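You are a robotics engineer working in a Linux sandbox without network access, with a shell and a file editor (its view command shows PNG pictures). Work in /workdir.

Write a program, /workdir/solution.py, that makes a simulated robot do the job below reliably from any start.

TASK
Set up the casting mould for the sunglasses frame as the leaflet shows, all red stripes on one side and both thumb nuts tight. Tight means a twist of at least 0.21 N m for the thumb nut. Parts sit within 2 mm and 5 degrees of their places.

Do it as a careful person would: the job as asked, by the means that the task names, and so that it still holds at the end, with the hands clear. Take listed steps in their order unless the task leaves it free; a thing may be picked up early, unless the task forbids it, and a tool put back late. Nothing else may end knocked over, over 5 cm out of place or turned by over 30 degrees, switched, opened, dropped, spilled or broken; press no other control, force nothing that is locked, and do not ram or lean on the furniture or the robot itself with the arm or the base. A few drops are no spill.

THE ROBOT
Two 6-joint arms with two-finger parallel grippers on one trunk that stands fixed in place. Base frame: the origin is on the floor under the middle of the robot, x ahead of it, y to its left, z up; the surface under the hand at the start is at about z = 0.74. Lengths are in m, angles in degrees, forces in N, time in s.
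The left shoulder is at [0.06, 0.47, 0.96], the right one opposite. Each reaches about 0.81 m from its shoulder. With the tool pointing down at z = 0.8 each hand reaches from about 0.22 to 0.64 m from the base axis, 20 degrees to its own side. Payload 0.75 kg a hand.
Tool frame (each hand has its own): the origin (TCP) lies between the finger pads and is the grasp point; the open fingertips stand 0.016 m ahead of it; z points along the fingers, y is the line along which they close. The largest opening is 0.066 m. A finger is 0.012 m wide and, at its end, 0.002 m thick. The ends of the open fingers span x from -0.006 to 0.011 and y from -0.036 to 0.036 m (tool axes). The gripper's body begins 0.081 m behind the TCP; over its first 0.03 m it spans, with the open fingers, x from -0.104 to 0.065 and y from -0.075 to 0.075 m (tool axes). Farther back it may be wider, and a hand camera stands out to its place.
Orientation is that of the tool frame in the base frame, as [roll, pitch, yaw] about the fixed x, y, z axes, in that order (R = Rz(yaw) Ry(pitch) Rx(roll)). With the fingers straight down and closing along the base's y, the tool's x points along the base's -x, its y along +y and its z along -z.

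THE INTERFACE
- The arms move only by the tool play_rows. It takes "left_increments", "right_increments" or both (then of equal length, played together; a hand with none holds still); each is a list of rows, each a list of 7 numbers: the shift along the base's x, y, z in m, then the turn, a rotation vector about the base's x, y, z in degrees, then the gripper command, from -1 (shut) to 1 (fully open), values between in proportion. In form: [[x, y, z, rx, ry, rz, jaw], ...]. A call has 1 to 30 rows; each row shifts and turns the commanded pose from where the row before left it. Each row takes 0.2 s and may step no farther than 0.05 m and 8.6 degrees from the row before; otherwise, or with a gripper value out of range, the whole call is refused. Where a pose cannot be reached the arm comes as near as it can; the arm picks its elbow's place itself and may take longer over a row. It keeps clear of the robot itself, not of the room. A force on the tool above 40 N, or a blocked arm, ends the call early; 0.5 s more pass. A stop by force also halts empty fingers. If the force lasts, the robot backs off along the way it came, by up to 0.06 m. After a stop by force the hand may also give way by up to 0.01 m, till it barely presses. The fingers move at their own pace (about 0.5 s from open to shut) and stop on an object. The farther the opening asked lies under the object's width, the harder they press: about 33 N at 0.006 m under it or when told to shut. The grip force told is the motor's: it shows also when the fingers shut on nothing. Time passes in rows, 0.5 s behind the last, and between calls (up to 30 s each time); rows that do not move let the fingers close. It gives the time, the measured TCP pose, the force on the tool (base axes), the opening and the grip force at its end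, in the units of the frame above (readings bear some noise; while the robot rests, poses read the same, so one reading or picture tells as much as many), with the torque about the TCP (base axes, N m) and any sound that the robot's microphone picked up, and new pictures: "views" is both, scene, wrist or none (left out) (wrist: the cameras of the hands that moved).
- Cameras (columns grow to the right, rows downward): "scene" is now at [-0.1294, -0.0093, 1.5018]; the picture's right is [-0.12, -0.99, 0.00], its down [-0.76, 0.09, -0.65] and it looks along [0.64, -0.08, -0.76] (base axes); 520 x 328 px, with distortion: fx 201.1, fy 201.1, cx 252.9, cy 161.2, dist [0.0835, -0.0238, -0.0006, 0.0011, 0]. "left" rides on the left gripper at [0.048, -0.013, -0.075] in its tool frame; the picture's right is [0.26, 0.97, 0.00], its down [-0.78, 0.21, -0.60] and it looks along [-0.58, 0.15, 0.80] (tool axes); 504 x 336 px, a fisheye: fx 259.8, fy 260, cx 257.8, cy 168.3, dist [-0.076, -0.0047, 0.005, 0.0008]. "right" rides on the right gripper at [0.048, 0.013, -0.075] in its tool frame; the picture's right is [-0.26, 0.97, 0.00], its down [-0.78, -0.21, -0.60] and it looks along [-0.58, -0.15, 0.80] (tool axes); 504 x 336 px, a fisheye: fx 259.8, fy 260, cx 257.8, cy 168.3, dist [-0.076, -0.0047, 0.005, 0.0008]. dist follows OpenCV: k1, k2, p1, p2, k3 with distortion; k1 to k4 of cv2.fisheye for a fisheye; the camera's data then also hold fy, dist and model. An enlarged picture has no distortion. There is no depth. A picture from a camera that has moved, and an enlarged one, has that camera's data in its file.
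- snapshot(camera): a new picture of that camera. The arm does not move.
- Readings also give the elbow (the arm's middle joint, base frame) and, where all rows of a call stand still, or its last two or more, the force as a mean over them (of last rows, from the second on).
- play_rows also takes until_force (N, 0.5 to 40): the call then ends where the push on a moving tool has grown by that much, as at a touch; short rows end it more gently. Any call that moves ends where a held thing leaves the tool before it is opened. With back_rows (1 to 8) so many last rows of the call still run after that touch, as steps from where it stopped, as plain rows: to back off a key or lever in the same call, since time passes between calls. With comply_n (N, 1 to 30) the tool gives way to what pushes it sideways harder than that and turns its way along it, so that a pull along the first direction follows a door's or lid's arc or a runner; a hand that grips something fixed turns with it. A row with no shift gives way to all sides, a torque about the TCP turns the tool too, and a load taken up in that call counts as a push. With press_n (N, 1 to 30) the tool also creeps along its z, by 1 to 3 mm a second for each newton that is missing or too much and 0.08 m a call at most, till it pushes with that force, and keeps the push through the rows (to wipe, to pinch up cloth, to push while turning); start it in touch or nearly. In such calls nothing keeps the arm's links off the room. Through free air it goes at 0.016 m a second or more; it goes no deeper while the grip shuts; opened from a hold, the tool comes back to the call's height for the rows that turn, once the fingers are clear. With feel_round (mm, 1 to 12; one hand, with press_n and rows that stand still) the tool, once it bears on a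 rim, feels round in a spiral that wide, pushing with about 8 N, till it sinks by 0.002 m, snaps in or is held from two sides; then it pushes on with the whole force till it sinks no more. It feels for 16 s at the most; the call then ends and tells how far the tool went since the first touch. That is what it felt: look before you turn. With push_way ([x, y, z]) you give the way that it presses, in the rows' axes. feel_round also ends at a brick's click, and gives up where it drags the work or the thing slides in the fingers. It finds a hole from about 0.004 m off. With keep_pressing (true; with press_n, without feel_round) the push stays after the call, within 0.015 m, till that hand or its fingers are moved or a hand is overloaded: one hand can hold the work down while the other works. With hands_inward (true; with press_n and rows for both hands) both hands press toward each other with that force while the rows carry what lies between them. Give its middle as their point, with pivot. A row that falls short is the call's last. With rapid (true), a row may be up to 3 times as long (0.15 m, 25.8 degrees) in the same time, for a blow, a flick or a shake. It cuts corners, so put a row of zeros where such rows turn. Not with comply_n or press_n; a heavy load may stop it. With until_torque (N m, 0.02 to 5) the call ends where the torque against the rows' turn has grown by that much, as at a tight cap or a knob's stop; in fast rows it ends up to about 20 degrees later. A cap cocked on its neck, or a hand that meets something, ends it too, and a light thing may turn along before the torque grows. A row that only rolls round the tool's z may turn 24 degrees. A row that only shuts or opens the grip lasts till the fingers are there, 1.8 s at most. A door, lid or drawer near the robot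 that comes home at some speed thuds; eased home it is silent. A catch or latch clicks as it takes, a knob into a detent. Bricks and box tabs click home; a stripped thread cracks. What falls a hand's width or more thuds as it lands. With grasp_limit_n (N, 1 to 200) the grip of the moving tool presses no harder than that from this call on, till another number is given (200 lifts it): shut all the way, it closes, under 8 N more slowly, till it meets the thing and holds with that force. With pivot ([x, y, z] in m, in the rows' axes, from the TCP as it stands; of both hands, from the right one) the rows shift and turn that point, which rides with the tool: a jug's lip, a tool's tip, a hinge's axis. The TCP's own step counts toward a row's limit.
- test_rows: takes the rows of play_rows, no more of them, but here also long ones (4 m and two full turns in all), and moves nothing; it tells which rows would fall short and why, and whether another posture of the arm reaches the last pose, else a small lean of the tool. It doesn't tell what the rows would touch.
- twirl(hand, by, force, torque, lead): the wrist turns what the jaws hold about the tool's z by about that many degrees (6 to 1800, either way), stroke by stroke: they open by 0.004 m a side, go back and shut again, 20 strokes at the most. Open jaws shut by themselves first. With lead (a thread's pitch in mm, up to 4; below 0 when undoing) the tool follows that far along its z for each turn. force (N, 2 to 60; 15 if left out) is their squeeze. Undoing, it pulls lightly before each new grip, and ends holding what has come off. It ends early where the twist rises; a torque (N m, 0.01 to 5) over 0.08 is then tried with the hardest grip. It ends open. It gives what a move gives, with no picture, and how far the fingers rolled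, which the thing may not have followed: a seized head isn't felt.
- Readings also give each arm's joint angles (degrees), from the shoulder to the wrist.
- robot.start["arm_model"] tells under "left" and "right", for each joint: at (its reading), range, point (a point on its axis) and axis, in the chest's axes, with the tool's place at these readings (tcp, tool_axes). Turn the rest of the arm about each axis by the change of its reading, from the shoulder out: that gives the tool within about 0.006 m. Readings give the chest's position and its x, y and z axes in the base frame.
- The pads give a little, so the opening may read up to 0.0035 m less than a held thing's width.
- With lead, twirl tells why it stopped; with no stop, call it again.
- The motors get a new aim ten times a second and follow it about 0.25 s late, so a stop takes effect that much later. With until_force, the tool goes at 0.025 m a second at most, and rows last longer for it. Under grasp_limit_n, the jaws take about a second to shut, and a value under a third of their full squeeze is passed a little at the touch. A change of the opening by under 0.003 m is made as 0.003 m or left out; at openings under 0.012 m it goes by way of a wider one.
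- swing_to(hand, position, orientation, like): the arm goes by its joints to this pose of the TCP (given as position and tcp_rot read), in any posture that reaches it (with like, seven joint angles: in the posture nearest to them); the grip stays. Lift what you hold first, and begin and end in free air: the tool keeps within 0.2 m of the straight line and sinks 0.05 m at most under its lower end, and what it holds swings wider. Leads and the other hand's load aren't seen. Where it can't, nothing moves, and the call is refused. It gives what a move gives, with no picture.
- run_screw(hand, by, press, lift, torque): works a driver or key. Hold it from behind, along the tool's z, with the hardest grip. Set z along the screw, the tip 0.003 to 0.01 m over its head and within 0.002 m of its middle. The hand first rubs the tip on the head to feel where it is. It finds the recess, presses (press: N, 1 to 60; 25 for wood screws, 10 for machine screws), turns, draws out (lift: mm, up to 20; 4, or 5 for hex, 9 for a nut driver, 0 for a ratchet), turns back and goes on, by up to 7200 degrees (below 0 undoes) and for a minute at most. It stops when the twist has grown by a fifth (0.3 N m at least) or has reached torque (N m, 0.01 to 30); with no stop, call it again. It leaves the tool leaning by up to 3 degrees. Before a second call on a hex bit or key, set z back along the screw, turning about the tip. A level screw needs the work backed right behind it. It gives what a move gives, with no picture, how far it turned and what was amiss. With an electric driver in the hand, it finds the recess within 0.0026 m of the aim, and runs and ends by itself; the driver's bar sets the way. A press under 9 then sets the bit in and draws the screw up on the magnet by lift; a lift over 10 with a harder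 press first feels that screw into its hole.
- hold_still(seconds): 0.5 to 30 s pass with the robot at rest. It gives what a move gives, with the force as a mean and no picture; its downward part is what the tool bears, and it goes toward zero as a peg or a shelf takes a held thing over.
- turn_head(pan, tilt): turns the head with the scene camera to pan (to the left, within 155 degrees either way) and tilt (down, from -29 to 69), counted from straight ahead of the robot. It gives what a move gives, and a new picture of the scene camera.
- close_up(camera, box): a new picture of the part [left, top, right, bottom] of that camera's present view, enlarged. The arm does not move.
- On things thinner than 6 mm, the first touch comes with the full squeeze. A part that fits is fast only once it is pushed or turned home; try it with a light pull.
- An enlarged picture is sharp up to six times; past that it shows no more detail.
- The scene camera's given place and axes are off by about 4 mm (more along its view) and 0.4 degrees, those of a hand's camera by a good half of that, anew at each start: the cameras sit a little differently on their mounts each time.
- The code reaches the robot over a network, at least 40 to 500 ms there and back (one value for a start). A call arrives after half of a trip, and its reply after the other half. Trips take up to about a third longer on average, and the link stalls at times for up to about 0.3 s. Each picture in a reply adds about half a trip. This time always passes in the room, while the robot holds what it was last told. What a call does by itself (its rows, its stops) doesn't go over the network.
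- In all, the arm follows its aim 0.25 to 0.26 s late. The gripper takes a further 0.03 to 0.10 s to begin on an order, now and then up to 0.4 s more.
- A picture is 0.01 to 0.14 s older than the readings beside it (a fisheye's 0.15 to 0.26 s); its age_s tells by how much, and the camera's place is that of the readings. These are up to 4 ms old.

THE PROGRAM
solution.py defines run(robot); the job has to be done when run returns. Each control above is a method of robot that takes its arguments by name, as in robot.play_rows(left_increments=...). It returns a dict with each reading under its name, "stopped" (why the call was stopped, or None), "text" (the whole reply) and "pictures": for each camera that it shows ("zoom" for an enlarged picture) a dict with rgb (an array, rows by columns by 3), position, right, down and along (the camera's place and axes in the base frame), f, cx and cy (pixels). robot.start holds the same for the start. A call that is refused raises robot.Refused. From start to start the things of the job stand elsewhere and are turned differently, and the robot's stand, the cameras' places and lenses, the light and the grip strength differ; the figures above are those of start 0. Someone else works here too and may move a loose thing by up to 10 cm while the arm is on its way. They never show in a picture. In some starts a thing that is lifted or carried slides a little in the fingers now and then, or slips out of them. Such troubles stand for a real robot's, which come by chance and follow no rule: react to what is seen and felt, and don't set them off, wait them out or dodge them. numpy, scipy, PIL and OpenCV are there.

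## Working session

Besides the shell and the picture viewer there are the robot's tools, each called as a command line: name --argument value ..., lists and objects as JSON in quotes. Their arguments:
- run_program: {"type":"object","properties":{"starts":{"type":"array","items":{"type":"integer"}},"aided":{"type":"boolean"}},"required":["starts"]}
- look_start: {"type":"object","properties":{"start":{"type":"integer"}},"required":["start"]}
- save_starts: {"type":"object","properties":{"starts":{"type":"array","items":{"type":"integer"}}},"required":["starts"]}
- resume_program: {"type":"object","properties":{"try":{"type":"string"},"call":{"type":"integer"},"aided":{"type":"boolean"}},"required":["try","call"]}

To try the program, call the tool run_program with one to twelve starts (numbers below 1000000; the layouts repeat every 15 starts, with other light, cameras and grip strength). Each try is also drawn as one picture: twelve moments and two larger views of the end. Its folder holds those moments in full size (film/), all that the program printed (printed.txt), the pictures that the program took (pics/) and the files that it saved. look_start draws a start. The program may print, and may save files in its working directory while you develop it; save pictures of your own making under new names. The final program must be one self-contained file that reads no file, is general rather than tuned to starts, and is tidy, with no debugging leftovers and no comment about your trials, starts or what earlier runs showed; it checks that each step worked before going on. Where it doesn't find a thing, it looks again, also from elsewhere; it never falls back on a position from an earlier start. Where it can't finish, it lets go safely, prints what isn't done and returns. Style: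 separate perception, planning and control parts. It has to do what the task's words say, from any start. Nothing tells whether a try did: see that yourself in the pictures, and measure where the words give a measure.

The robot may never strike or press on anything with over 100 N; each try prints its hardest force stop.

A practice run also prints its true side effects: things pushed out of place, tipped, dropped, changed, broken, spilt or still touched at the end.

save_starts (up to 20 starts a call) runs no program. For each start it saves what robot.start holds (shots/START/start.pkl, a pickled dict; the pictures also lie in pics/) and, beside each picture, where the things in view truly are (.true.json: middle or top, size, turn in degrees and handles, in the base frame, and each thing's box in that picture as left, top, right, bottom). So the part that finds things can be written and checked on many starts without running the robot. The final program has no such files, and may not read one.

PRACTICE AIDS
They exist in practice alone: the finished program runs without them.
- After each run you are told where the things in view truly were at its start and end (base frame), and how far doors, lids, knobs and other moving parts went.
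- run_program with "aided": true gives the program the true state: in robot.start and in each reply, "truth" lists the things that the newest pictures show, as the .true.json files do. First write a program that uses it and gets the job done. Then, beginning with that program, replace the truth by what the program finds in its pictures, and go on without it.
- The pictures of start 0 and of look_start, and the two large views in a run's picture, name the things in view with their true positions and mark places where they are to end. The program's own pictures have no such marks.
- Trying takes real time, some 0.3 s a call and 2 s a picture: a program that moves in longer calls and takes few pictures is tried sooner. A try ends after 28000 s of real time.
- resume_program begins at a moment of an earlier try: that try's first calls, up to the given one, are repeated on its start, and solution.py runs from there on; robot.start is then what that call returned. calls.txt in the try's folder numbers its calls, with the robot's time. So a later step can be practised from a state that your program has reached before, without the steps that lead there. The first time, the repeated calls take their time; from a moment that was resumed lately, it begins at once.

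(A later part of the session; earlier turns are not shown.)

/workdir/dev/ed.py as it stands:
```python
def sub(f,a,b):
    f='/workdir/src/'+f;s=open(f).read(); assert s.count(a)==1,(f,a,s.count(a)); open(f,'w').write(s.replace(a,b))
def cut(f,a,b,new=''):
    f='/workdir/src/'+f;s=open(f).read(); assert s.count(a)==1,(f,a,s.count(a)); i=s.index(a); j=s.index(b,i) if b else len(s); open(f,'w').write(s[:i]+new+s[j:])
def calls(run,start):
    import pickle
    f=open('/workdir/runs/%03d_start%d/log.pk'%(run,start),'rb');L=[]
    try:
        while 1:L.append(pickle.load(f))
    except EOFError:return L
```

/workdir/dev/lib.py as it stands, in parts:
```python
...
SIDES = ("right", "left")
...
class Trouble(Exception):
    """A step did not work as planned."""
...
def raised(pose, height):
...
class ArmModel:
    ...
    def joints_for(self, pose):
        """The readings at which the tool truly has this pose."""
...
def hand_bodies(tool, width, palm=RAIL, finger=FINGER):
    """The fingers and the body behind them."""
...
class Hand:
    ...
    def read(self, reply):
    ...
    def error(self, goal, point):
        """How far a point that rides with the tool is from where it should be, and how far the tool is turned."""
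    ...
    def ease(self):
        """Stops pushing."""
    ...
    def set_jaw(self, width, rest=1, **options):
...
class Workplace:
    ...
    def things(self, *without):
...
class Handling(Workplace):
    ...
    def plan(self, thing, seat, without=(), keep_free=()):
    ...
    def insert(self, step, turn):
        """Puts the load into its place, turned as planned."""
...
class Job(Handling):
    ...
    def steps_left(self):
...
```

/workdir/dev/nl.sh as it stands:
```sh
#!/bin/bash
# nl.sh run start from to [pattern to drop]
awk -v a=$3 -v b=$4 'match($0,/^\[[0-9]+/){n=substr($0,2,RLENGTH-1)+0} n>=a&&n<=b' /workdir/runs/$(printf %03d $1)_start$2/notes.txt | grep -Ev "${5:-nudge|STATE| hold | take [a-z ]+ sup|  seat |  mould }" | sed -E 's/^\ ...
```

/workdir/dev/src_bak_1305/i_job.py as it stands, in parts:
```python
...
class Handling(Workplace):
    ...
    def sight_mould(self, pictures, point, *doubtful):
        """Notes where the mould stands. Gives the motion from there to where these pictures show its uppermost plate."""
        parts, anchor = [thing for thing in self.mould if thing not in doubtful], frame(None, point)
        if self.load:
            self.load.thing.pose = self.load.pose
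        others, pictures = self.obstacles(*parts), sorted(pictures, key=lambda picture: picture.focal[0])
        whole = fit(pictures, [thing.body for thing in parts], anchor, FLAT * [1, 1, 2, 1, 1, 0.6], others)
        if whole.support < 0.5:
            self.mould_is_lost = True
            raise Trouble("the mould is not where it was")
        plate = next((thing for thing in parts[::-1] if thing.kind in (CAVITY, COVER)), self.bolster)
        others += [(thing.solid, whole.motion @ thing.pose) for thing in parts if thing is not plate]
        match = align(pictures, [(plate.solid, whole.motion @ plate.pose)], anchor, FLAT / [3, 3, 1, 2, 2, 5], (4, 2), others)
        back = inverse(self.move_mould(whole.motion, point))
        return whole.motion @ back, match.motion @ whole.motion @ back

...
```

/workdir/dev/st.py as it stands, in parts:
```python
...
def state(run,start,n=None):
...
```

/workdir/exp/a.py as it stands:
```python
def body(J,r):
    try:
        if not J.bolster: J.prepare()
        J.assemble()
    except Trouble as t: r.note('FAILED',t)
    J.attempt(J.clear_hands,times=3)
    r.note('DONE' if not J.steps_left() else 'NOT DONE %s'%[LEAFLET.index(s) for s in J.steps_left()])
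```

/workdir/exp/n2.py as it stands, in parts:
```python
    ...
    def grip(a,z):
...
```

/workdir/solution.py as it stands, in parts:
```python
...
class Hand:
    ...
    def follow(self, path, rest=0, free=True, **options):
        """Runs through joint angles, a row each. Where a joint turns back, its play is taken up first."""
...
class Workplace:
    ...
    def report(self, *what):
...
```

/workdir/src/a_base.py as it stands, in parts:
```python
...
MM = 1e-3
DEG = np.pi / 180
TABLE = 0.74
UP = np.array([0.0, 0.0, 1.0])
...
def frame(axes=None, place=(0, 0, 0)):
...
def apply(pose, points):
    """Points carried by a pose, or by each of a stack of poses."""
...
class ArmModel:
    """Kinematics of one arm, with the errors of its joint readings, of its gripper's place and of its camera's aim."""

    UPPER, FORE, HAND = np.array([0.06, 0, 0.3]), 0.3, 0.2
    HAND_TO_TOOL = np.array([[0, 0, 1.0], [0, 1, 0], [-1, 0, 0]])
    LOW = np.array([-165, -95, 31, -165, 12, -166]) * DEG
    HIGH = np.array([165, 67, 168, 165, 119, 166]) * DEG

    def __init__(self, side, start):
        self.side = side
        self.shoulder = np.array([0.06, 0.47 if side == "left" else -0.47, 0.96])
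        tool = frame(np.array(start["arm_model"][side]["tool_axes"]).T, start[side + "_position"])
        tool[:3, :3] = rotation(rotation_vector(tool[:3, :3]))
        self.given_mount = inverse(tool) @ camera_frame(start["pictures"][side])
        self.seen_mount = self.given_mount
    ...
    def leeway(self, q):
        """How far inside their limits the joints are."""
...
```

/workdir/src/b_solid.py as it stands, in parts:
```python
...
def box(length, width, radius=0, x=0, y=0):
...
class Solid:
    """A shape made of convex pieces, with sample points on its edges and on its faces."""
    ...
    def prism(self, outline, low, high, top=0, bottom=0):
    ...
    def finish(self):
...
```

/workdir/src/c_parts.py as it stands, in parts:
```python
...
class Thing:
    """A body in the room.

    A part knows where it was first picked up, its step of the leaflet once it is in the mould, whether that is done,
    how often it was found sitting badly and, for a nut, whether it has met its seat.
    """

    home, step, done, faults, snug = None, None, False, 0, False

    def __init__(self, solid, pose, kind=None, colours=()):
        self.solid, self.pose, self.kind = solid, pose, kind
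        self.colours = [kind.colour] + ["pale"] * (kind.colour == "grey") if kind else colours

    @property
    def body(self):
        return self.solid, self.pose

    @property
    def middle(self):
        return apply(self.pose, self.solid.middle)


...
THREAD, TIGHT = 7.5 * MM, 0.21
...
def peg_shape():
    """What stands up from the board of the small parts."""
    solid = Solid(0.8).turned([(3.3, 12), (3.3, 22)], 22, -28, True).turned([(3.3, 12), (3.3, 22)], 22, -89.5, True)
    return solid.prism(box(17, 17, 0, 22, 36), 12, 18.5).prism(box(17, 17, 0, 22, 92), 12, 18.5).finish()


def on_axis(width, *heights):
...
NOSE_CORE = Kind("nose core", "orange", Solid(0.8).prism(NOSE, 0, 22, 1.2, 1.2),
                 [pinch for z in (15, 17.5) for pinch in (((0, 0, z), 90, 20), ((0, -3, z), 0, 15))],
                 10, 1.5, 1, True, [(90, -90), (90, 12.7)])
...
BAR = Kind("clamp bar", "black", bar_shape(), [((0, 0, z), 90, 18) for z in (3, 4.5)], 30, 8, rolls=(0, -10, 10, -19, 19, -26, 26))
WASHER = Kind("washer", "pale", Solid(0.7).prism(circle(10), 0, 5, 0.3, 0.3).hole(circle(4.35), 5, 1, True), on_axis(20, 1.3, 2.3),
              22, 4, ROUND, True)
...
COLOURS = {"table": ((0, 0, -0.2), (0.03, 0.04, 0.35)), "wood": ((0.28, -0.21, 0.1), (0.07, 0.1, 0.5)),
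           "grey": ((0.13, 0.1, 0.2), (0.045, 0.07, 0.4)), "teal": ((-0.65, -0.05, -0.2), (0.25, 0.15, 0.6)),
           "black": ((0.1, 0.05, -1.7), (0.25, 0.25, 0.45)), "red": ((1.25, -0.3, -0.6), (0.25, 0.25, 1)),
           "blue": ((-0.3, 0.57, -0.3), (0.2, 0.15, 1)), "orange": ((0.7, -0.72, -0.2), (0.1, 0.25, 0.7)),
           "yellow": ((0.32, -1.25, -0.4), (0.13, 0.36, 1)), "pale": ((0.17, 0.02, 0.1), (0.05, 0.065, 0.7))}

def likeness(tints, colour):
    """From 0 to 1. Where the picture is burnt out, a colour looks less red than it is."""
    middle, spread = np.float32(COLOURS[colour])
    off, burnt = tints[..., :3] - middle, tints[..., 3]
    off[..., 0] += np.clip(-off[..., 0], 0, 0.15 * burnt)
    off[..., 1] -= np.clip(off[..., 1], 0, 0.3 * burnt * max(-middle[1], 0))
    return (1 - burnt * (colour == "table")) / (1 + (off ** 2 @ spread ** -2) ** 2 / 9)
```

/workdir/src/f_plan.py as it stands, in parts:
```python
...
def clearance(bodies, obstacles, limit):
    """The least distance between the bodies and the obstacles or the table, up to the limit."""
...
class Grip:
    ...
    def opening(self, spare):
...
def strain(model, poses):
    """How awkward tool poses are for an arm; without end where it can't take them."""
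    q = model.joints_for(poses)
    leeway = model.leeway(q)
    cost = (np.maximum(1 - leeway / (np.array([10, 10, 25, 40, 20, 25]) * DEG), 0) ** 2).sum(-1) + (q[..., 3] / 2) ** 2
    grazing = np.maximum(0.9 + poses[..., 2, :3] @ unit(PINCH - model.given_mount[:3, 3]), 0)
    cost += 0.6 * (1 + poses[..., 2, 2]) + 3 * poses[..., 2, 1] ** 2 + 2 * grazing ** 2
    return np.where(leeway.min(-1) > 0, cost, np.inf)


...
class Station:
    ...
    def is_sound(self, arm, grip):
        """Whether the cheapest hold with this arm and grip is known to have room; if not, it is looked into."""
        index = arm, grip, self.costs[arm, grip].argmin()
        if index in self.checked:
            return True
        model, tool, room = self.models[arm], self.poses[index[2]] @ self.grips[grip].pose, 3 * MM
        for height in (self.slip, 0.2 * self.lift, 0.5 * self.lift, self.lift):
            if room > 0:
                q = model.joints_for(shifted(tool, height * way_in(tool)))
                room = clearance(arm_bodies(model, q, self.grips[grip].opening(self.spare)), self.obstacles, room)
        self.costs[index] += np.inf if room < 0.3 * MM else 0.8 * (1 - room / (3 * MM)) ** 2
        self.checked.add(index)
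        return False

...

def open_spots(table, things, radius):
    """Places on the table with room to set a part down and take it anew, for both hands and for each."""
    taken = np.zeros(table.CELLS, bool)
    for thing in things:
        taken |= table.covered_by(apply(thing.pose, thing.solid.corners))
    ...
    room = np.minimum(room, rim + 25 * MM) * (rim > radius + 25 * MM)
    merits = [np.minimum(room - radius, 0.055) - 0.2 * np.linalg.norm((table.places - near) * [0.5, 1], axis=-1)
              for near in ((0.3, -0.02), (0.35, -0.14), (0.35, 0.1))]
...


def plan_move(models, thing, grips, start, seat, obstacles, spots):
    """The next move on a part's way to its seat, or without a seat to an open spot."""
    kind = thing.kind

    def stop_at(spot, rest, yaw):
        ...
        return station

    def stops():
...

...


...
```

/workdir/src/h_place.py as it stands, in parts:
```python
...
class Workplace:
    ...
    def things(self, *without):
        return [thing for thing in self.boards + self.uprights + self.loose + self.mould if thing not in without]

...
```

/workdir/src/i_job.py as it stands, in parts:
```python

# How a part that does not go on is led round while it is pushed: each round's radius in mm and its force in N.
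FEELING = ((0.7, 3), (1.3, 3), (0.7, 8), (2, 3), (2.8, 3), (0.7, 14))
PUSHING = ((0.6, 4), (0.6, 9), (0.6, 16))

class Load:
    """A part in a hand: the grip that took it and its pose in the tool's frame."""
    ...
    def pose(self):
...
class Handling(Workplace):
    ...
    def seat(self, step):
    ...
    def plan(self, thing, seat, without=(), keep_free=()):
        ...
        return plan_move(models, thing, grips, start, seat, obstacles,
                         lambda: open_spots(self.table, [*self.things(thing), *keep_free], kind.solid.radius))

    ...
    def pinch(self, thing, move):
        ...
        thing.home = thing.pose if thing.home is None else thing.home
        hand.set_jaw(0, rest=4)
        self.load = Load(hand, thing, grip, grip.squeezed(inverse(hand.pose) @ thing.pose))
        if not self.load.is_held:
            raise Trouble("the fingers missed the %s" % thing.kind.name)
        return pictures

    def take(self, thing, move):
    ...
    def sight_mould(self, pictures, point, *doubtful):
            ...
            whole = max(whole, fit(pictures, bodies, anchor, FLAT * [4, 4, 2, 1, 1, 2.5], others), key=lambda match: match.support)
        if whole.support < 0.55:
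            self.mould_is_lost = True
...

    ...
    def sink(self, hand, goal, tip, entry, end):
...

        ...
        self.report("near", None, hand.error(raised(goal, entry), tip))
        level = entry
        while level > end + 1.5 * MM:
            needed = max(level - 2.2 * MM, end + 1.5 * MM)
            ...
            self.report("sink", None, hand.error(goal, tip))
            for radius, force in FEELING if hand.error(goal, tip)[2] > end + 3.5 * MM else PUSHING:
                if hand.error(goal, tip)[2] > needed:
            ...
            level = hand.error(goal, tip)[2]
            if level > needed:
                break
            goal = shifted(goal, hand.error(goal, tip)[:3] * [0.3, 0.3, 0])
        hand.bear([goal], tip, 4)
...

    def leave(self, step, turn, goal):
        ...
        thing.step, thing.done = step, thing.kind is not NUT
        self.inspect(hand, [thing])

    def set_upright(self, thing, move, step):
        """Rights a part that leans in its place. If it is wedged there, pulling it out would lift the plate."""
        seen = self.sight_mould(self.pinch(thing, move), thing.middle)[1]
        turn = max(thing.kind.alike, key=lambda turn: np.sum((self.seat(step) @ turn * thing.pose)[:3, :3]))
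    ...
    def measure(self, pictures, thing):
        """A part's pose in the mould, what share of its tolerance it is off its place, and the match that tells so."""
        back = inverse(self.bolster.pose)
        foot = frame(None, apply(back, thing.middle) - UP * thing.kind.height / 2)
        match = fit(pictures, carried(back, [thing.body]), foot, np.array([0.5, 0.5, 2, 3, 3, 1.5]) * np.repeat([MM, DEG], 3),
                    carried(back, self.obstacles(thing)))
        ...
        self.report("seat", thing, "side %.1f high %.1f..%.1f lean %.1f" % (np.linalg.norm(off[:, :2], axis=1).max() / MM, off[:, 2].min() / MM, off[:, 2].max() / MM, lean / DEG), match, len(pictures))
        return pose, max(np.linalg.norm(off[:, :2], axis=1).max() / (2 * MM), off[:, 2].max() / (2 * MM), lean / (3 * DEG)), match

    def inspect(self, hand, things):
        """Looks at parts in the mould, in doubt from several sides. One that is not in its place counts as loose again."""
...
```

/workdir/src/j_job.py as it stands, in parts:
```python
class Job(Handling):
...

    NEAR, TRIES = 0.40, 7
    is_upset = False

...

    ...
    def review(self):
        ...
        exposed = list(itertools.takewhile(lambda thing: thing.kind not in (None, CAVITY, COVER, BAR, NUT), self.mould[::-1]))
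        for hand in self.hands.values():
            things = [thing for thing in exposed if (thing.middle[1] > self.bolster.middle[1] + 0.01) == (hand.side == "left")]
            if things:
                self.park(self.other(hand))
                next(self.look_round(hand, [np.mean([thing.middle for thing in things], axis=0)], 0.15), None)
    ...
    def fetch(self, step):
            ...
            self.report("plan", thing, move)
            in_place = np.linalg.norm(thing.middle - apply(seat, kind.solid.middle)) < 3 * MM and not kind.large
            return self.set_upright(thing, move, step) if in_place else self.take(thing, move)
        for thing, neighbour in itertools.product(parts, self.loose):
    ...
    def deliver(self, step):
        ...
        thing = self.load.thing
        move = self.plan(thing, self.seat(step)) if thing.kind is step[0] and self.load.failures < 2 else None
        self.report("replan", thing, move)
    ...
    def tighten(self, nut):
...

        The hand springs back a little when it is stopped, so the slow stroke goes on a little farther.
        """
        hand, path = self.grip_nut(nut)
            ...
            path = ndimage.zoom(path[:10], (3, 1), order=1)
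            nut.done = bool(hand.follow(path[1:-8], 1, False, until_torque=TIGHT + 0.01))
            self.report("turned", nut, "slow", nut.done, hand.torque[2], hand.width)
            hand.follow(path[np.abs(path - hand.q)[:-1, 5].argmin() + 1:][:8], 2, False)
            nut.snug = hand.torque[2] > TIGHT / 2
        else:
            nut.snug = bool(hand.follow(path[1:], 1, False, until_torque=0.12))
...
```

```bash
cd /workdir/dev; cat > /tmp/e1.py <<'EOF'
from ed import *
# 1 deck
s=open('/workdir/src/c_parts.py').read()
s=s.replace('''

def likeness(tints, colour):''','''
DECK = Thing(Solid(20).prism(box(500, 1200, 0, -70), 0, 100).finish(), frame(None, UP * TABLE), colours=COLOURS)


def likeness(tints, colour):''')
open('/workdir/src/c_parts.py','w').write(s)
sub('h_place.py','for thing in self.boards + self.uprights + self.loose + self.mould if thing not in without]','for thing in [DECK, *self.boards, *self.uprights, *self.loose, *self.mould] if thing not in without]')
# 2 shun
sub('a_base.py','''    """Kinematics of one arm, with the errors of its joint readings, of its gripper's place and of its camera's aim."""
''','''    """Kinematics of one arm, with the errors of its joint readings, of its gripper's place and of its camera's aim.

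    It also keeps the tool poses in which the present step has gone wrong.
    """

    shunned = ()''')
sub('f_plan.py','''    return np.where(leeway.min(-1) > 0, cost, np.inf)
''','''    for pose in model.shunned:
        near = np.linalg.norm(poses[..., :3, 3] - pose[:3, 3], axis=-1) < 0.09
        cost += 0.5 * near * np.exp((np.sum(poses[..., :3, :3] * pose[:3, :3], axis=(-2, -1)) - 3) / (25 * DEG) ** 2)
    return np.where(leeway.min(-1) > 0, cost, np.inf)
''')
sub('j_job.py','''        for hand in self.hands.values():
            hand.ease()
            load =''','''        for hand in self.hands.values():
            hand.model.shunned += (hand.pose,)
            hand.ease()
            load =''')
sub('i_job.py','''        self.inspect(hand, [thing])

    def set_upright''','''        self.inspect(hand, [thing])
        for model in self.models.values():
            model.shunned = ()

    def set_upright''')
# 3 spots
cut('f_plan.py','    merits = [np.minimum(room - radius, 0.055)','\n\n\ndef plan_move','''    merit, spots = np.minimum(room - radius, 0.05) - 0.3 * np.maximum(0.33 - table.places[..., 0], 0), []
    for near, arms in (((0.33, -0.02), [0, 1]), ((0.35, -0.14), [0]), ((0.38, -0.42), [0]), ((0.35, 0.1), [1])):
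        reach = np.max([np.linalg.norm(table.places - models[arm].shoulder[:2], axis=-1) for arm in arms], axis=0)
        cost = 0.2 * np.linalg.norm((table.places - near) * [0.5, 1], axis=-1) + 0.5 * np.maximum(reach - 0.56, 0)
        spots.append(table.places.reshape(-1, 2)[(merit - cost).argmax()])
    return spots''')
sub('f_plan.py','def open_spots(table, things, radius):','def open_spots(models, table, things, radius):')
sub('i_job.py','lambda: open_spots(self.table,','lambda: open_spots(models, self.table,')
# 4
sub('j_job.py','''            in_place = np.linalg.norm(thing.middle - apply(seat, kind.solid.middle)) < 3 * MM and not kind.large
            return self.set_upright(thing, move, step) if in_place else self.take(thing, move)''','''            in_place = np.linalg.norm(thing.middle - apply(seat, kind.solid.middle)) < 3 * MM and abs(thing.pose[2, 2]) > 0.96
            return self.set_upright(thing, move, step) if in_place and not kind.large else self.take(thing, move)''')
# 5
sub('j_job.py','self.load.failures < 2','self.load.failures < 3')
sub('j_job.py','NEAR, TRIES = 0.40, 7','NEAR, TRIES = 0.40, 12')
# 6
sub('c_parts.py','solid.prism(box(17, 17, 0, 22, 36), 12, 18.5).prism(box(17, 17, 0, 22, 92), 12, 18.5).finish()','solid.prism(box(14.4, 21.6, 0, 22, 36), 12, 18.5).prism(box(14.4, 21.6, 0, 22, 92), 12, 18.5).finish()')
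sub('c_parts.py','on_axis(20, 1.3, 2.3)','on_axis(20, 0.8, 2)')
sub('c_parts.py','((0, -3, z), 0, 15)','((0, -3, z), 0, 17.5)')
# 7
sub('i_job.py','if whole.support < 0.55:','if whole.support < 0.5:')
EOF
python3 /tmp/e1.py; cat ../src/b_solid.py | sed -n 1,129p
```

```text
def circle(radius, x=0, y=0, corners=32):
    angles = (np.arange(corners) + 0.5) * 2 * np.pi / corners
    radius = radius * (1 + (np.pi / corners) ** 2 / 4)
    return np.c_[x + radius * np.cos(angles), y + radius * np.sin(angles)]


def rounded(outline, radius):
    """An anticlockwise convex outline with its corners rounded off."""
    core = grown(np.asarray(outline, float), -radius)
    way = np.roll(core, -1, 0) - core
    after = np.arctan2(-way[:, 0], way[:, 1])
    before = np.roll(after, 1)
    angles = before[:, None] + wrapped(after - before)[:, None] * np.linspace(0, 1, 5)
    return (core[:, None] + radius * np.dstack([np.cos(angles), np.sin(angles)])).reshape(-1, 2)


def box(length, width, radius=0, x=0, y=0):
    outline = np.array([[1, 1], [-1, 1], [-1, -1], [1, -1]]) * [length / 2, width / 2] + [x, y]
    return rounded(outline, radius) if radius else outline


def grown(outline, by):
    way = unit(np.roll(outline, -1, 0) - outline)
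    after = np.c_[way[:, 1], -way[:, 0]]
    before = np.roll(after, 1, 0)
    return outline + by * (after + before) / (1 + (after * before).sum(1))[:, None]


class Solid:
    """A shape made of convex pieces, with sample points on its edges and on its faces."""

    def __init__(self, spacing):
        self.spacing = spacing
        self.pieces, self.edge_sets, self.stripe = [], [], None

    def add_edges(self, a, b, face_a, face_b, ring):
        steps = np.linalg.norm(b - a, axis=1) / self.spacing
        counts = (np.diff(np.round(np.r_[0, np.cumsum(steps)])) if ring else np.round(steps)).astype(int)
        edge = np.repeat(np.arange(len(a)), counts)
        rank = np.arange(len(edge)) - (np.cumsum(counts) - counts)[edge]
        points = a[edge] + (b - a)[edge] * ((rank + 0.5) / counts[edge])[:, None]
        self.edge_sets.append((points * MM, unit(b - a)[edge], face_a[edge], face_b[edge]))

    def loft(self, rings, hollow=False, stands=False):
        """A piece through outlines at rising heights, or the mouth of a hole."""
        a = np.array([np.c_[outline, np.full(len(outline), z)] for outline, z in rings])
        b = np.roll(a, -1, 1)
        walls = unit(np.cross((b - a)[:-1] + (b - a)[1:], a[1:] - a[:-1])) * (-1 if hollow else 1)
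        top = np.tile(UP, (1, a.shape[1], 1))
        faces = np.concatenate([top if stands else -top, walls, top])
        for k in range(hollow, len(a)):
            self.add_edges(a[k], b[k], faces[k], faces[k + 1], True)
        if not hollow:
            for k, wall in enumerate(walls):
                self.add_edges(a[k], a[k + 1], np.roll(wall, 1, 0), wall, False)
            self.pieces.append(a.reshape(-1, 3) * MM)
        return self

    def prism(self, outline, low, high, top=0, bottom=0):
        rings = [(grown(outline, -bottom), low)] if bottom else []
        rings += [(outline, low + bottom), (outline, high - top)]
        return self.loft(rings + ([(grown(outline, -top), high)] if top else []))

    def turned(self, profile, x=0, y=0, stands=False):
        return self.loft([(circle(radius, x, y), z) for radius, z in profile], stands=stands)

    def hole(self, outline, z, chamfer=0, through=False):
        rings, first = [(outline, z - chamfer - 1), (outline, z - chamfer)], len(self.edge_sets)
        self.loft(rings + ([(grown(outline, chamfer), z)] if chamfer else []), hollow=True)
        for edges in self.edge_sets[first:] if through else ():
            points, *ways = (vectors * [1, 1, -1] for vectors in edges)
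            self.edge_sets.append((points + UP * z * MM, *ways))
        return self

    def plate(self, outline, low, high):
        """A piece through an outline in the x-z plane."""
        self.pieces.append(np.array([(x, y, z) for x, z in outline for y in (low, high)]) * MM)
        return self

    def mark(self, points):
        """The red stripe, painted on a flat face."""
        self.stripe = points.mean(0) * MM
        facing = np.tile(unit(np.cross(points[1] - points[0], points[2] - points[1])), (len(points), 1))
        self.add_edges(points, np.roll(points, -1, 0), facing, facing / 2, True)
        return self

    def finish(self):
        self.points, self.ways, self.face_a, self.face_b = map(np.concatenate, zip(*self.edge_sets))
        self.sharp = (self.face_a * self.face_b).sum(1) < 0.87
        hulls = [ConvexHull(piece) for piece in self.pieces]
        self.planes = [np.unique(hull.equations.round(6), axis=0) for hull in hulls]
        self.corners = np.concatenate([piece[hull.vertices] for piece, hull in zip(self.pieces, hulls)])
        self.middle = (self.corners.min(0) + self.corners.max(0)) / 2
        self.radius = np.linalg.norm(self.corners - self.middle, axis=1).max()
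        self.boxes = np.array([(piece.min(0), piece.max(0)) for piece in self.pieces])
        self.cloud = self.points[np.unique(np.round(self.points / (1.5 * MM)), axis=0, return_index=True)[1]]
        return self

    def seen_edges(self, eye):
        """Which edge points show from this place: the outline and the sharp edges."""
        view = eye - self.points
        a, b = (self.face_a * view).sum(1) > 0, (self.face_b * view).sum(1) > 0
        seen = np.flatnonzero((a ^ b) | (a & b & self.sharp))
        return seen[~self.hides(self.points[seen], eye)] if len(self.pieces) > 1 else seen

    def hides(self, points, eye, margin=-0.25 * MM):
        """Which of the points lie behind the shape, grown by the margin."""
        hidden = np.zeros(len(points), bool)
        rays = unit(points - eye)
        offset = self.middle - eye
        near = np.flatnonzero(offset @ offset - (rays @ offset) ** 2 < (self.radius + 2 * abs(margin)) ** 2)
        for planes in self.planes if len(near) else ():
            at_point = points[near] @ planes[:, :3].T + planes[:, 3] - margin
            drop = at_point - (planes[:, :3] @ eye + planes[:, 3] - margin)
            crossing = at_point / np.where(np.abs(drop) < 1e-12, -1e-12, drop)
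            enter = np.where(drop >= 1e-12, crossing, 0).max(1).clip(0)
            leave = np.where(drop < 1e-12, crossing, 1).min(1).clip(max=1)
            hidden[near] |= enter < leave
        return hidden

    def distance(self, points, limit):
        """A lower bound of the points' distance from the shape, up to the limit; below zero inside it."""
        for planes, (low, high) in zip(self.planes, self.boxes):
            near = points[((points > low - max(limit, 0)) & (points < high + max(limit, 0))).all(1)]
            if len(near):
                limit = min(limit, (near @ planes[:, :3].T + planes[:, 3]).max(1).min())
        return limitTraceback (most recent call last):
  File "/tmp/e1.py", line 1, in <module>
    from ed import *
ModuleNotFoundError: No module named 'ed'
```

```bash
cd /workdir; cat dev/ins.py; python3 dev/wd.py nose 29; python3 dev/wd.py washer 29; python3 dev/wd.py . 29 | head -40
```

```text
import re,sys,numpy as np,glob
# statistics of insertions: errors in radial/tangential frame
np.set_printoptions(precision=1,suppress=True,linewidth=200)
rows=[]
for run in sys.argv[2:]:
  for d in sorted(glob.glob('/workdir/runs/%03d_start*'%int(run))):
    cur=None
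    for l in open(d+'/notes.txt'):
        m=re.search(r'\[(\d+).*\] +replan (.*?) (left|right) cost.*? w(\d+) final True lean \d+>(\d+) q \[(.*?)\]',l)
        if m: cur=dict(st=d.split('start')[1],n=int(m.group(1)),name=m.group(2),side=m.group(3),w=int(m.group(4)),lean=int(m.group(5)),q=np.array(m.group(6).split(),float),ev=[]);rows.append(cur);continue
        m=re.search(r'\] +(near|sink|bear|home|centre|peck) .*?\[(.*?)\]',l)
        if m and cur:
            e=np.array(m.group(2).split(),float);a=np.radians(cur['q'][0]);cur['ev'].append((m.group(1),np.array([e[0]*np.cos(a)+e[1]*np.sin(a),-e[0]*np.sin(a)+e[1]*np.cos(a),e[2]])))
        if cur and 'TROUBLE' in l: cur['bad']=l.split('TROUBLE')[1].strip()[-22:];cur=None
        if cur and re.search(r'\] +step',l): cur=None
for r in rows:
    if re.search(sys.argv[1],r['name']) and r['ev']:
        ev=r['ev'];near=ev[0][1];s=ev[1][1];h=[e for k,e in ev if k=='home'];nb=sum(k=='bear' for k,e in ev)
        print('%2s %4d %s %s w%d l%2d q2 %2.0f near %s sink %s bears %d home %s %s'%(r['st'],r['n'],r['name'][:5],r['side'][0],r['w'],r['lean'],r['q'][2],near[:2],s,nb,h[0] if h else '',r.get('bad','')))
ENT=dict(core=8,guid=10,hing=5,rise=7,funn=7,nose=10,blue=16,yell=16,cavi=56,cove=42,clam=30,wash=22,thum=8+7.5*0)
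if sys.argv[1]=='LEVELS':
  import collections
  D=collections.defaultdict(list)
  for r in rows:
    if not r['ev']: continue
    e=ENT[r['name'][:4]];seq=[]
    for k,v in r['ev'][1:]:
        if k not in('sink','bear'): break
        seq.append('%s%.1f'%('' if k=='bear' else '/',e-v[2]))
        if e-v[2]>2.2: break
    if len(seq)>1: D[r['name'][:4]].append(' '.join(seq))
    else: D[r['name'][:4]].append('ok')
  for k,v in D.items(): print(k,v.count('ok'),'ok |',' | '.join(x for x in v if x!='ok'))
29 11 468 nose core lean 40 zerr 0.42 w 0.0154 0.0154 dz 35 Fz -9.1 yaw -92.5
29 11 495 nose core lean 5 zerr 0.59 w 0.0187 0.0187 dz 32 Fz -7.5 yaw -177.3
29 12 99 nose core lean 20 zerr 0.49 w 0.0143 0.0143 dz 33 Fz -8.8 yaw -130.9
29 12 123 nose core lean 70 zerr -0.59 w 0.0182 0.0182 dz -0 Fz 3.2 yaw -14.5
29 14 423 nose core lean 0 zerr -2.18 w 0.0187 0.0187 dz 34 Fz -8.6 yaw 157.2
29 3 461 nose core lean 5 zerr -1.54 w 0.0187 0.0187 dz 33 Fz -8.7 yaw 45.2
29 6 467 nose core lean 0 zerr 1.04 w 0.0187 0.0187 dz 34 Fz -7.5 yaw 114.8
29 8 468 nose core lean 24 zerr -1.32 w 0.0186 0.0186 dz 29 Fz -7.8 yaw -150.1
29 8 498 nose core lean 42 zerr 0.82 w 0.0186 0.0186 dz 30 Fz -8.8 yaw 124.3
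29 8 527 nose core lean 5 zerr -1.05 w 0.0186 0.0186 dz 29 Fz -8.4 yaw -86.5
hinge  6 [5. 5. 5.] 1; core p 8 [6.4 6.6 6.8] 14; cavity 60 [59.6 59.8 59.9] 7; blue l 38 [36.7 36.9 37.1] 7; yellow 38 [36.7 36.9 37.1] 7; hinge  10 [8.7 8.8 9. ] 15; riser 12 [10.5 10.8 17.8] 15; nose c 15 [14.3 15.4 18.2] 3; nose c 20 [18.6 18.7 18.7] 7; guide  6 [4.4 4.8 4.8] 11; cover  60 [59.3 59.4 59.4] 4; clamp  18 [17.1 17.2 17.9] 5; washer 20 [18.4 18.6 20.7] 11; thumb  28 [26.4 26.4 26.7] 8; funnel 34 [32.6 32.8 33. ] 6
29 11 843 washer lean 10 zerr -0.29 w 0.0184 0.0184 dz 31 Fz -7.7 yaw 159.1
29 11 889 washer lean 0 zerr 0.15 w 0.0186 0.0186 dz 32 Fz -8.1 yaw -58.9
29 11 934 washer lean 4 zerr 0.25 w 0.0186 0.0186 dz -1 Fz 4.4 yaw 2.1
29 11 967 washer lean 4 zerr 0.52 w 0.0186 0.0186 dz -1 Fz 6.0 yaw 0.9
29 14 661 washer lean 20 zerr -1.75 w 0.0207 0.0207 dz 26 Fz -13.2 yaw -174.8
29 14 713 washer lean 20 zerr 0.95 w 0.0206 0.0185 dz 34 Fz -7.4 yaw -173.9
29 14 750 washer lean 0 zerr -0.02 w 0.0187 0.0187 dz 33 Fz -8.0 yaw 160.9
29 6 682 washer lean 10 zerr -1.09 w 0.0185 0.0185 dz 34 Fz -8.2 yaw -154.9
29 6 714 washer lean 0 zerr -0.71 w 0.0187 0.0187 dz 31 Fz -8.3 yaw -167.2
29 8 973 washer lean 20 zerr 0.26 w 0.0186 0.0186 dz 31 Fz -8.2 yaw -133.9
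29 8 1012 washer lean 0 zerr -1.56 w 0.0186 0.0186 dz 31 Fz -7.6 yaw 94.9
hinge  6 [5. 5. 5.] 1; core p 8 [6.4 6.6 6.8] 14; cavity 60 [59.6 59.8 59.9] 7; blue l 38 [36.7 36.9 37.1] 7; yellow 38 [36.7 36.9 37.1] 7; hinge  10 [8.7 8.8 9. ] 15; riser 12 [10.5 10.8 17.8] 15; nose c 15 [14.3 15.4 18.2] 3; nose c 20 [18.6 18.7 18.7] 7; guide  6 [4.4 4.8 4.8] 11; cover  60 [59.3 59.4 59.4] 4; clamp  18 [17.1 17.2 17.9] 5; washer 20 [18.4 18.6 20.7] 11; thumb  28 [26.4 26.4 26.7] 8; funnel 34 [32.6 32.8 33. ] 6
29 1 96 hinge insert lean 0 zerr -0.41 w 0.005 0.005 dz 34 Fz -7.9 yaw 130.1
29 1 166 core pin lean 4 zerr -0.79 w 0.0068 0.0068 dz 35 Fz -8.7 yaw 93.4
29 1 216 core pin lean 12 zerr 0.44 w 0.0066 0.0066 dz 35 Fz -6.0 yaw 98.1
29 1 264 cavity plate lean 31 zerr 1.25 w 0.0598 0.0598 dz 33 Fz -11.0 yaw -104.1
29 1 307 blue lens core lean 0 zerr 0.46 w 0.0371 0.0371 dz 35 Fz -8.4 yaw 78.6
29 1 341 yellow lens core lean 0 zerr 0.55 w 0.037 0.037 dz 35 Fz -7.9 yaw -123.6
29 1 380 hinge insert lean 5 zerr -0.63 w 0.009 0.009 dz 35 Fz -8.0 yaw 84.9
29 11 96 riser lean 20 zerr -1.94 w 0.0109 0.0109 dz 32 Fz -7.2 yaw -84.2
29 11 125 riser lean 69 zerr -0.84 w 0.0178 0.0178 dz -0 Fz 1.0 yaw 77.5
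29 11 182 core pin lean 0 zerr -0.53 w 0.0067 0.0067 dz 33 Fz -9.5 yaw 74.4
29 11 216 core pin lean 0 zerr -0.7 w 0.0067 0.0067 dz 34 Fz -8.9 yaw -142.8
29 11 273 cavity plate lean 35 zerr -0.47 w 0.0598 0.0598 dz 30 Fz -10.0 yaw -105.4
29 11 320 blue lens core lean 0 zerr -0.2 w 0.0368 0.0368 dz 32 Fz -9.7 yaw -128.2
29 11 352 yellow lens core lean 0 zerr -0.49 w 0.0368 0.0368 dz 33 Fz -8.3 yaw 93.0
29 11 391 hinge insert lean 5 zerr 1.16 w 0.0088 0.0088 dz 32 Fz -8.7 yaw -164.7
29 11 423 hinge insert lean 0 zerr 0.57 w 0.0088 0.0088 dz 34 Fz -8.9 yaw -96.1
29 11 468 nose core lean 40 zerr 0.42 w 0.0154 0.0154 dz 35 Fz -9.1 yaw -92.5
29 11 495 nose core lean 5 zerr 0.59 w 0.0187 0.0187 dz 32 Fz -7.5 yaw -177.3
29 11 528 guide pin lean 10 zerr 0.42 w 0.0045 0.0045 dz 33 Fz -8.2 yaw -178.9
29 11 598 guide pin lean 0 zerr 0.47 w 0.0046 0.0046 dz 34 Fz -8.4 yaw -33.0
29 11 683 cover plate lean 35 zerr 0.71 w 0.0594 0.0594 dz 30 Fz -8.7 yaw -104.5
29 11 720 clamp bar lean 27 zerr -1.78 w 0.0179 0.0179 dz 29 Fz -9.3 yaw -111.6
29 11 767 clamp bar lean 3 zerr -0.33 w 0.0171 0.0171 dz 36 Fz -8.7 yaw -90.1
29 11 843 washer lean 10 zerr -0.29 w 0.0184 0.0184 dz 31 Fz -7.7 yaw 159.1
29 11 889 washer lean 0 zerr 0.15 w 0.0186 0.0186 dz 32 Fz -8.1 yaw -58.9
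29 11 934 washer lean 4 zerr 0.25 w 0.0186 0.0186 dz -1 Fz 4.4 yaw 2.1
29 11 967 washer lean 4 zerr 0.52 w 0.0186 0.0186 dz -1 Fz 6.0 yaw 0.9
29 11 999 thumb nut lean 10 zerr -1.12 w 0.0266 0.0266 dz 29 Fz -8.3 yaw 53.7
29 11 1231 thumb nut lean 20 zerr -0.26 w 0.0266 0.0266 dz 32 Fz -8.2 yaw 59.8
29 11 1406 funnel lean 20 zerr 0.06 w 0.0328 0.0328 dz 33 Fz -8.0 yaw 46.0
29 11 1447 riser lean 5 zerr 0.39 w 0.0109 0.0109 dz 32 Fz -7.9 yaw 53.9
29 11 1492 riser lean 18 zerr -1.12 w 0.0109 0.0109 dz 35 Fz -8.1 yaw -95.6
29 11 1516 riser lean 30 zerr 0.38 w 0.0107 0.0107 dz 34 Fz -7.9 yaw -77.7
29 12 99 nose core lean 20 zerr 0.49 w 0.0143 0.0143 dz 33 Fz -8.8 yaw -130.9
29 12 123 nose core lean 70 zerr -0.59 w 0.0182 0.0182 dz -0 Fz 3.2 yaw -14.5
29 12 185 core pin lean 0 zerr 0.5 w 0.0067 0.0067 dz 31 Fz -7.8 yaw 138.4
29 12 216 core pin lean 0 zerr -0.39 w 0.0067 0.0067 dz 30 Fz -8.5 yaw 110.9
29 12 267 cavity plate lean 35 zerr -0.09 w 0.0599 0.0599 dz 30 Fz -9.8 yaw -103.5
29 12 311 blue lens core lean 0 zerr -1.14 w 0.037 0.037 dz 30 Fz -8.6 yaw 89.7
29 12 348 yellow lens core lean 0 zerr -0.05 w 0.037 0.037 dz 31 Fz -10.0 yaw -175.6Exception ignored on flushing sys.stdout:
BrokenPipeError: [Errno 32] Broken pipe
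```

```bash
cd /workdir/dev; export PYTHONPATH=/workdir/dev; python3 /tmp/e1.py && cat > /tmp/e2.py <<'EOF'
from ed import *
# sink
sub('i_job.py','''            for radius, force in FEELING if hand.error(goal, tip)[2] > end + 3.5 * MM else PUSHING:''','''            for radius, force in feeling if hand.error(goal, tip)[2] > end + 3.5 * MM else PUSHING:''')
sub('i_job.py','''        level = entry
        while''','''        level, feeling = entry, FEELING if self.load.thing.kind.solid.radius > 0.025 else FEELING[:3]
        while''')
sub('i_job.py','''            if level > needed:
                break
''','''            if level > needed:
                return level, goal
''')
sub('i_job.py','FEELING = ((0.7, 3), (1.3, 3), (0.7, 8), (2, 3), (2.8, 3), (0.7, 14))','FEELING = ((0.7, 3), (1.3, 3), (0.7, 7), (2, 3), (2.8, 3), (0.7, 14))')
sub('i_job.py','''# How a part that does not go on is led round while it is pushed: each round's radius in mm and its force in N.
''','''# How a part that does not go on is led round while it is pushed: each round's radius in mm and its force in N.
# Slender parts would tip over in the fingers, and get only the first three rounds.
''')
# pinch
sub('i_job.py','''        hand.set_jaw(0, rest=4)
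        self.load = Load(''','''        hand.set_jaw(0, rest=4)
        if hand.width > grip.width + 0.3 * MM and not thing.kind.large:
            raise Trouble("the fingers have shut on something beside the %s" % thing.kind.name)
        self.load = Load(''')
sub('f_plan.py','''        self.costs[index] += np.inf if room < 0.3 * MM else 0.8 * (1 - room / (3 * MM)) ** 2
''','''        shut = hand_bodies(raised(tool, self.slip - 1.5 * MM), self.grips[grip].width - 1.4 * MM, None)
        catches = room > 0 and self.grips[grip].width < 0.03 and clearance(shut, self.supports, 1 * MM) < 0
        self.costs[index] += np.inf if room < 0.3 * MM else 0.8 * (1 - room / (3 * MM)) ** 2 + 1.5 * catches
''')
EOF
sed -n '/class Station/,/class InHand/p' ../src/f_plan.py | head -5; cat mv.py | head -20
```

```text
class Station:
    """Every way in which either hand can hold a part at one place, each with its cost. Room is checked on demand.

    The hand comes from `lift` above the place, and need not go lower than `slip` above it.
    """
import sys,pickle,numpy as np
from ed import calls
# mv.py RUN START : TROUBLE 'not where' context
import re
run,st=int(sys.argv[1]),int(sys.argv[2])
L=open('/workdir/runs/%03d_start%d/notes.txt'%(run,st)).read().split('\n')
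for i,l in enumerate(L):
    if 'not where' in l:
        for k in L[i-3:i+1]+[x for x in L[i+1:i+60] if ' plan ' in x or 'fit pinch' in x][:2]:
            if 'STATE' not in k: print(re.sub(r' +',' ',re.sub(r'\|[0-9|]+\]','',k))[:110])
```

```bash
cd /workdir/dev; export PYTHONPATH=/workdir/dev; python3 - <<'EOF'
s=open('/tmp/e2.py').read()
i=s.index("sub('f_plan.py'")
s=s[:i]
exec(s)
from ed import *
sub('f_plan.py','''        self.costs[index] += np.inf if room < 0.3 * MM else 0.8 * (1 - room / (3 * MM)) ** 2
        self.checked.add(index)
        return False
''','''        self.costs[index] += np.inf if room < 0.3 * MM else 0.8 * (1 - room / (3 * MM)) ** 2 + 1.5 * self.catches(tool, self.grips[grip])
        self.checked.add(index)
        return False

    def catches(self, tool, grip):
        """Whether the fingers, if they come a little low, would shut on what the part rests on."""
        shut, wide = (clearance(hand_bodies(raised(tool, self.slip - 1.5 * MM), width, None), self.obstacles, 1 * MM)
                      for width in (grip.width - 1.4 * MM, grip.opening(self.spare)))
        return shut < 0 < wide
''')
# inspect tolerance
sub('i_job.py','''        return pose, max(np.linalg.norm(off[:, :2], axis=1).max() / (2 * MM), off[:, 2].max() / (2 * MM), lean / (3 * DEG)), match
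''','''        share = max(np.linalg.norm(off[:, :2], axis=1).max() / (2 * MM), off[:, 2].max() / (2 * MM), lean / (3 * DEG))
        return pose, share / (2 if thing.kind in (BAR, WASHER) else 1), match
''')
sub('i_job.py','''        """A part's pose in the mould, what share of its tolerance it is off its place, and the match that tells so."""''','''        """A part's pose in the mould, what share of its tolerance it is off its place, and the match that tells so.

        The bar and the washers have more leeway, since the nuts will press them flat.
        """''')
# nut
sub('j_job.py','''            nut.done = bool(hand.follow(path[1:-8], 1, False, until_torque=TIGHT + 0.01))
            self.report("turned", nut, "slow", nut.done, hand.torque[2], hand.width)
            hand.follow(path[np.abs(path - hand.q)[:-1, 5].argmin() + 1:][:8], 2, False)
            nut.snug = hand.torque[2] > TIGHT / 2
''','''            nut.stops += bool(hand.follow(path[1:-8], 1, False, until_torque=TIGHT + 0.01))
            self.report("turned", nut, "slow", nut.stops, hand.torque[2], hand.width)
            hand.follow(path[np.abs(path - hand.q)[:-1, 5].argmin() + 1:][:8], 2, False)
            nut.snug, nut.done = hand.torque[2] > TIGHT / 2, nut.stops >= (1 if hand.torque[2] > TIGHT + 0.09 else 3)
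''')
sub('j_job.py','''        The hand springs back a little when it is stopped, so the slow stroke goes on a little farther.
''','''        The hand springs back a little when it is stopped, so the slow stroke goes on a little farther. The twist that is
        read then includes the joints' friction; unless it is well over what is asked, the stroke is repeated.
''')
sub('c_parts.py','''    how often it was found sitting badly and, for a nut, whether it has met its seat.
    """

    home, step, done, faults, snug = None, None, False, 0, False''','''    how often it was found sitting badly and, for a nut, whether it has met its seat and how often it stopped the hand.
    """

    home, step, done, faults, snug, stops = None, None, False, 0, False, 0''')
EOF
cd ..; python3 build.py exp/a.py; python3 -c "
import ast;ast.parse(open('solution.py').read())"; dev/ov.sh 29 | head -70
```

```text
== 029_start1 [433|832|835|87]   step  6 hinge insert [442|844|842|88] end
86 aside hinge insert right cost 1.71 w6 final True lean 0>0 q [62. 46. 78. 0. 58. 60.] end [276. -20. 745.]
100 aside hinge insert right cost 1.37 w6 final True lean 89>1 q [62. 47. 76. 0. 59. 40.] end [277. -24. 745.]
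191 TROUBLE the core pin is not where it was
412 TROUBLE the right arm was stopped: out of reach
418 TROUBLE the right arm was stopped: out of reach
421 TROUBLE the right arm was stopped: out of reach
424 TROUBLE the right arm was stopped: out of reach
427 TROUBLE the right arm was stopped: out of reach
430 TROUBLE the right arm was stopped: out of reach
433 TROUBLE the right arm was stopped: out of reach
436 TROUBLE the right arm was stopped: out of reach
436 FAILED the hinge insert does not get to its place
439 STOPPED play_rows stopped in row 2 (right hand): the force on the tool passed its limit at 40 N (the readings are from after the stop) (hand on th
439 TROUBLE the right arm was stopped: stopped in row 2 (right hand): the force on the tool passed its limit at 40 N (the readings are from after the 
442 NOT DONE [6, 7, 8, 9, 10, 11, 12, 13, 14, 15, 16, 17, 18]
== 029_start11 [1507|3452|4895|220]   step  18 riser [1565|3578|5067|236] end
84 aside riser right cost 1.75 w12 final True lean 20>20 q [ 56. 59. 54. 9. 48. 148.] end [401. 95. 746.]
100 aside riser right cost 1.62 w12 final True lean 69>21 q [ 56. 58. 57. 10. 46. 148.] end [401. 95. 746.]
552 TROUBLE the guide pin does not go into its place
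623 TROUBLE the guide pin does not go into its place
756 TROUBLE the clamp bar does not sit right
792 TROUBLE the clamp bar does not go into its place
922 TROUBLE the washer does not sit right
955 TROUBLE the washer does not sit right
1200 STOPPED play_rows stopped in row 15 (left hand): the torque grew by the amount asked; the commanded pose is now the measured one
1218 STOPPED play_rows stopped in row 16 (left hand): the torque grew by the amount asked; the commanded pose is now the measured one
1370 STOPPED play_rows stopped in row 9 (right hand): the torque grew by the amount asked; the commanded pose is now the measured one
1387 STOPPED play_rows stopped in row 8 (right hand): the torque grew by the amount asked; the commanded pose is now the measured one
1545 TROUBLE the mould is not where it was
1565 DONE
== 029_start12 [492|1013|1056|92]   step  5 hinge insert [540|1112|1121|100] end
84 aside nose core right cost 2.22 w15 final True lean 20>20 q [59. 61. 49. 3. 50. -2.] end [388. 102. 750.]
103 aside nose core right cost 1.69 w15 final True lean 70>20 q [59. 61. 48. 2. 50. 0.] end [388. 102. 750.]
433 TROUBLE the hinge insert is not to be seen in its place
492 TROUBLE the hinge insert is not to be seen in its place
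525 TROUBLE the hinge insert cannot be put aside
527 TROUBLE the hinge insert cannot be put aside
529 TROUBLE the hinge insert cannot be put aside
531 TROUBLE the hinge insert cannot be put aside
533 TROUBLE the hinge insert cannot be put aside
533 FAILED the hinge insert does not get to its place
535 TROUBLE the hinge insert cannot be put aside
540 NOT DONE [5, 6, 7, 8, 9, 10, 11, 12, 13, 14, 15, 16, 17, 18]
== 029_start14 [1289|2963|3924|168]   step  18 riser [1338|3086|4087|181] end
666 STOPPED play_rows stopped in row 6 (right hand): the held thing left the tool; the commanded pose is now the measured one
666 TROUBLE the right arm was stopped: stopped in row 6 (right hand): the held thing left the tool; the commanded pose is now the measured one
685 TROUBLE the washer is not where it was
942 STOPPED play_rows stopped in row 8 (left hand): the torque grew by the amount asked; the commanded pose is now the measured one
959 STOPPED play_rows stopped in row 5 (left hand): the torque grew by the amount asked; the commanded pose is now the measured one
967 TROUBLE the thumb nut is not where it was
1133 STOPPED play_rows stopped in row 11 (right hand): the torque grew by the amount asked; the commanded pose is now the measured one
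1148 STOPPED play_rows stopped in row 4 (right hand): the torque grew by the amount asked; the commanded pose is now the measured one
1155 TROUBLE the funnel is not where it was
1238 TROUBLE the riser is not where it was
1338 DONE
== 029_start3 [451|885|908|84]   step  7 nose core [484|942|950|87] end
465 TROUBLE the nose core cannot be put aside
467 TROUBLE the nose core cannot be put aside
469 TROUBLE the nose core cannot be put aside
471 TROUBLE the nose core cannot be put aside
473 TROUBLE the nose core cannot be put aside
475 TROUBLE the nose core cannot be put aside
477 TROUBLE the nose core cannot be put aside
477 FAILED the nose core does not get to its place
479 TROUBLE the nose core cannot be put aside
484 NOT DONE [7, 8, 9, 10, 11, 12, 13, 14, 15, 16, 17, 18]
== 029_start6 [1206|3004|3813|166]   step  18 riser [1247|3104|3921|178] end
84 aside riser right cost 1.32 w12 final True lean 3>55 q [ 73. 54. 76. -36. 95. -38.] end [ 295. -140. 740.]
99 aside riser right cost 1.11 w12 final True lean 55>55 q [ 73. 54. 76. -36. 95. -38.] end [ 295. -140. 740.]
```

```bash
cd /workdir/dev; cat > /tmp/t1.py <<'EOF'
import sys;sys.path.insert(0,'/workdir/dev')
from st import *
import time
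for st,n in ((3,465),(12,525),(1,410)):
    J=state(29,st,n);t=time.time()
    print(st,J.load and (J.load.thing.kind.name,J.load.failures))
    th=J.load.thing
    print([ (s*1e3).round() for s in open_spots([J.models[s] for s in SIDES],J.table,J.things(th),th.solid.radius)])
    step=J.steps_left()[0]
    for seat in (None,J.seat(step)):
        m=J.plan(th,seat)
        print('  ',m and (m.side,round(m.cost,2),m.final,(m.end[:3,3]*1e3).round(),m.end[2,2].round(2),J.models[m.side].joints_for(m.end@m.grip.pose)/DEG),round(time.time()-t,1))
EOF
python3 /tmp/t1.py; ./nl.sh 29 3 451 466; ./nl.sh 29 12 492 526
```

```text
3 None
451 fit sight_mould mm [0.2 0.16 0.71] deg [0.68 -0.64 -0.08] sup 0.67 n 1691
451 fit measure mm [0.23 -0.26 1.08] deg [0.15 -0.29 0.13] sup 0.74 n 213
451 TRUTH hinge i [476 -114 770] hinge i [481 22 769]
451 step 7 nose core
451 plan nose core right cost 0.69 w20 final True lean 5>5 q [45. 56. 53. 4. 69. 133.] end [459. -44. 758.]
454 fit pinch mm [-0.24 -0.2 0.22] deg [-0.25 0.06 0.24] sup 0.71 n 339
461 pinch [-1.36 0.09 -1.54] [0.13 0.56 0.07]
465 fit check_hold mm [0.93 0.13 0.11] deg [-0.47 -0.17 0.45] sup 0.75 n 351
465 fit check_hold mm [0.93 0.13 0.11] deg [-0.47 -0.17 0.45] sup 0.75 n 351
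465 fit check_hold mm [0.93 0.11 0.11] deg [0.11 -0.17 0.41] sup 0.75 n 351
465 carry 7 nose core
465 replan nose core None
465 TROUBLE the nose core cannot be put aside
465 carry 7 nose core
492 fit sight_mould mm [-0.14 0.27 0.99] deg [0.1 0.95 -0.37] sup 0.66 n 1793
492 fit measure mm [-0.09 0.74 5.23] deg [1.54 5.76 -0.82] sup 0.15 n 872
492 TRUTH hinge i [435 -22 771]
492 TROUBLE the hinge insert is not to be seen in its place
492 step 5 hinge insert
509 plan hinge insert left cost 4.31 w10 final False lean 40>50 q [-63. 54. 77. 42. 81. 41.] end [380. 170. 740.]
513 fit pinch mm [0.33 -0.58 -0.51] deg [0.49 0.26 0.95] sup 0.77 n 104
521 pinch [0.43 -0.16 1.37] [-0.44 0.14 0.44]
525 fit check_hold mm [-0.97 0.24 0.38] deg [-0.42 -0.52 0.05] sup 0.76 n 141
525 fit check_hold mm [-1.01 0.24 0.46] deg [-0.42 -0.54 0.06] sup 0.76 n 140
525 fit check_hold mm [-0.99 0.25 0.43] deg [-0.6 -0.53 -0.24] sup 0.76 n 140
525 carry 5 hinge insert
525 replan hinge insert None
525 TROUBLE the hinge insert cannot be put aside
525 carry 5 hinge insertTraceback (most recent call last):
  File "/tmp/t1.py", line 7, in <module>
    th=J.load.thing
       ^^^^^^^^^^^^
AttributeError: 'NoneType' object has no attribute 'thing'
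```

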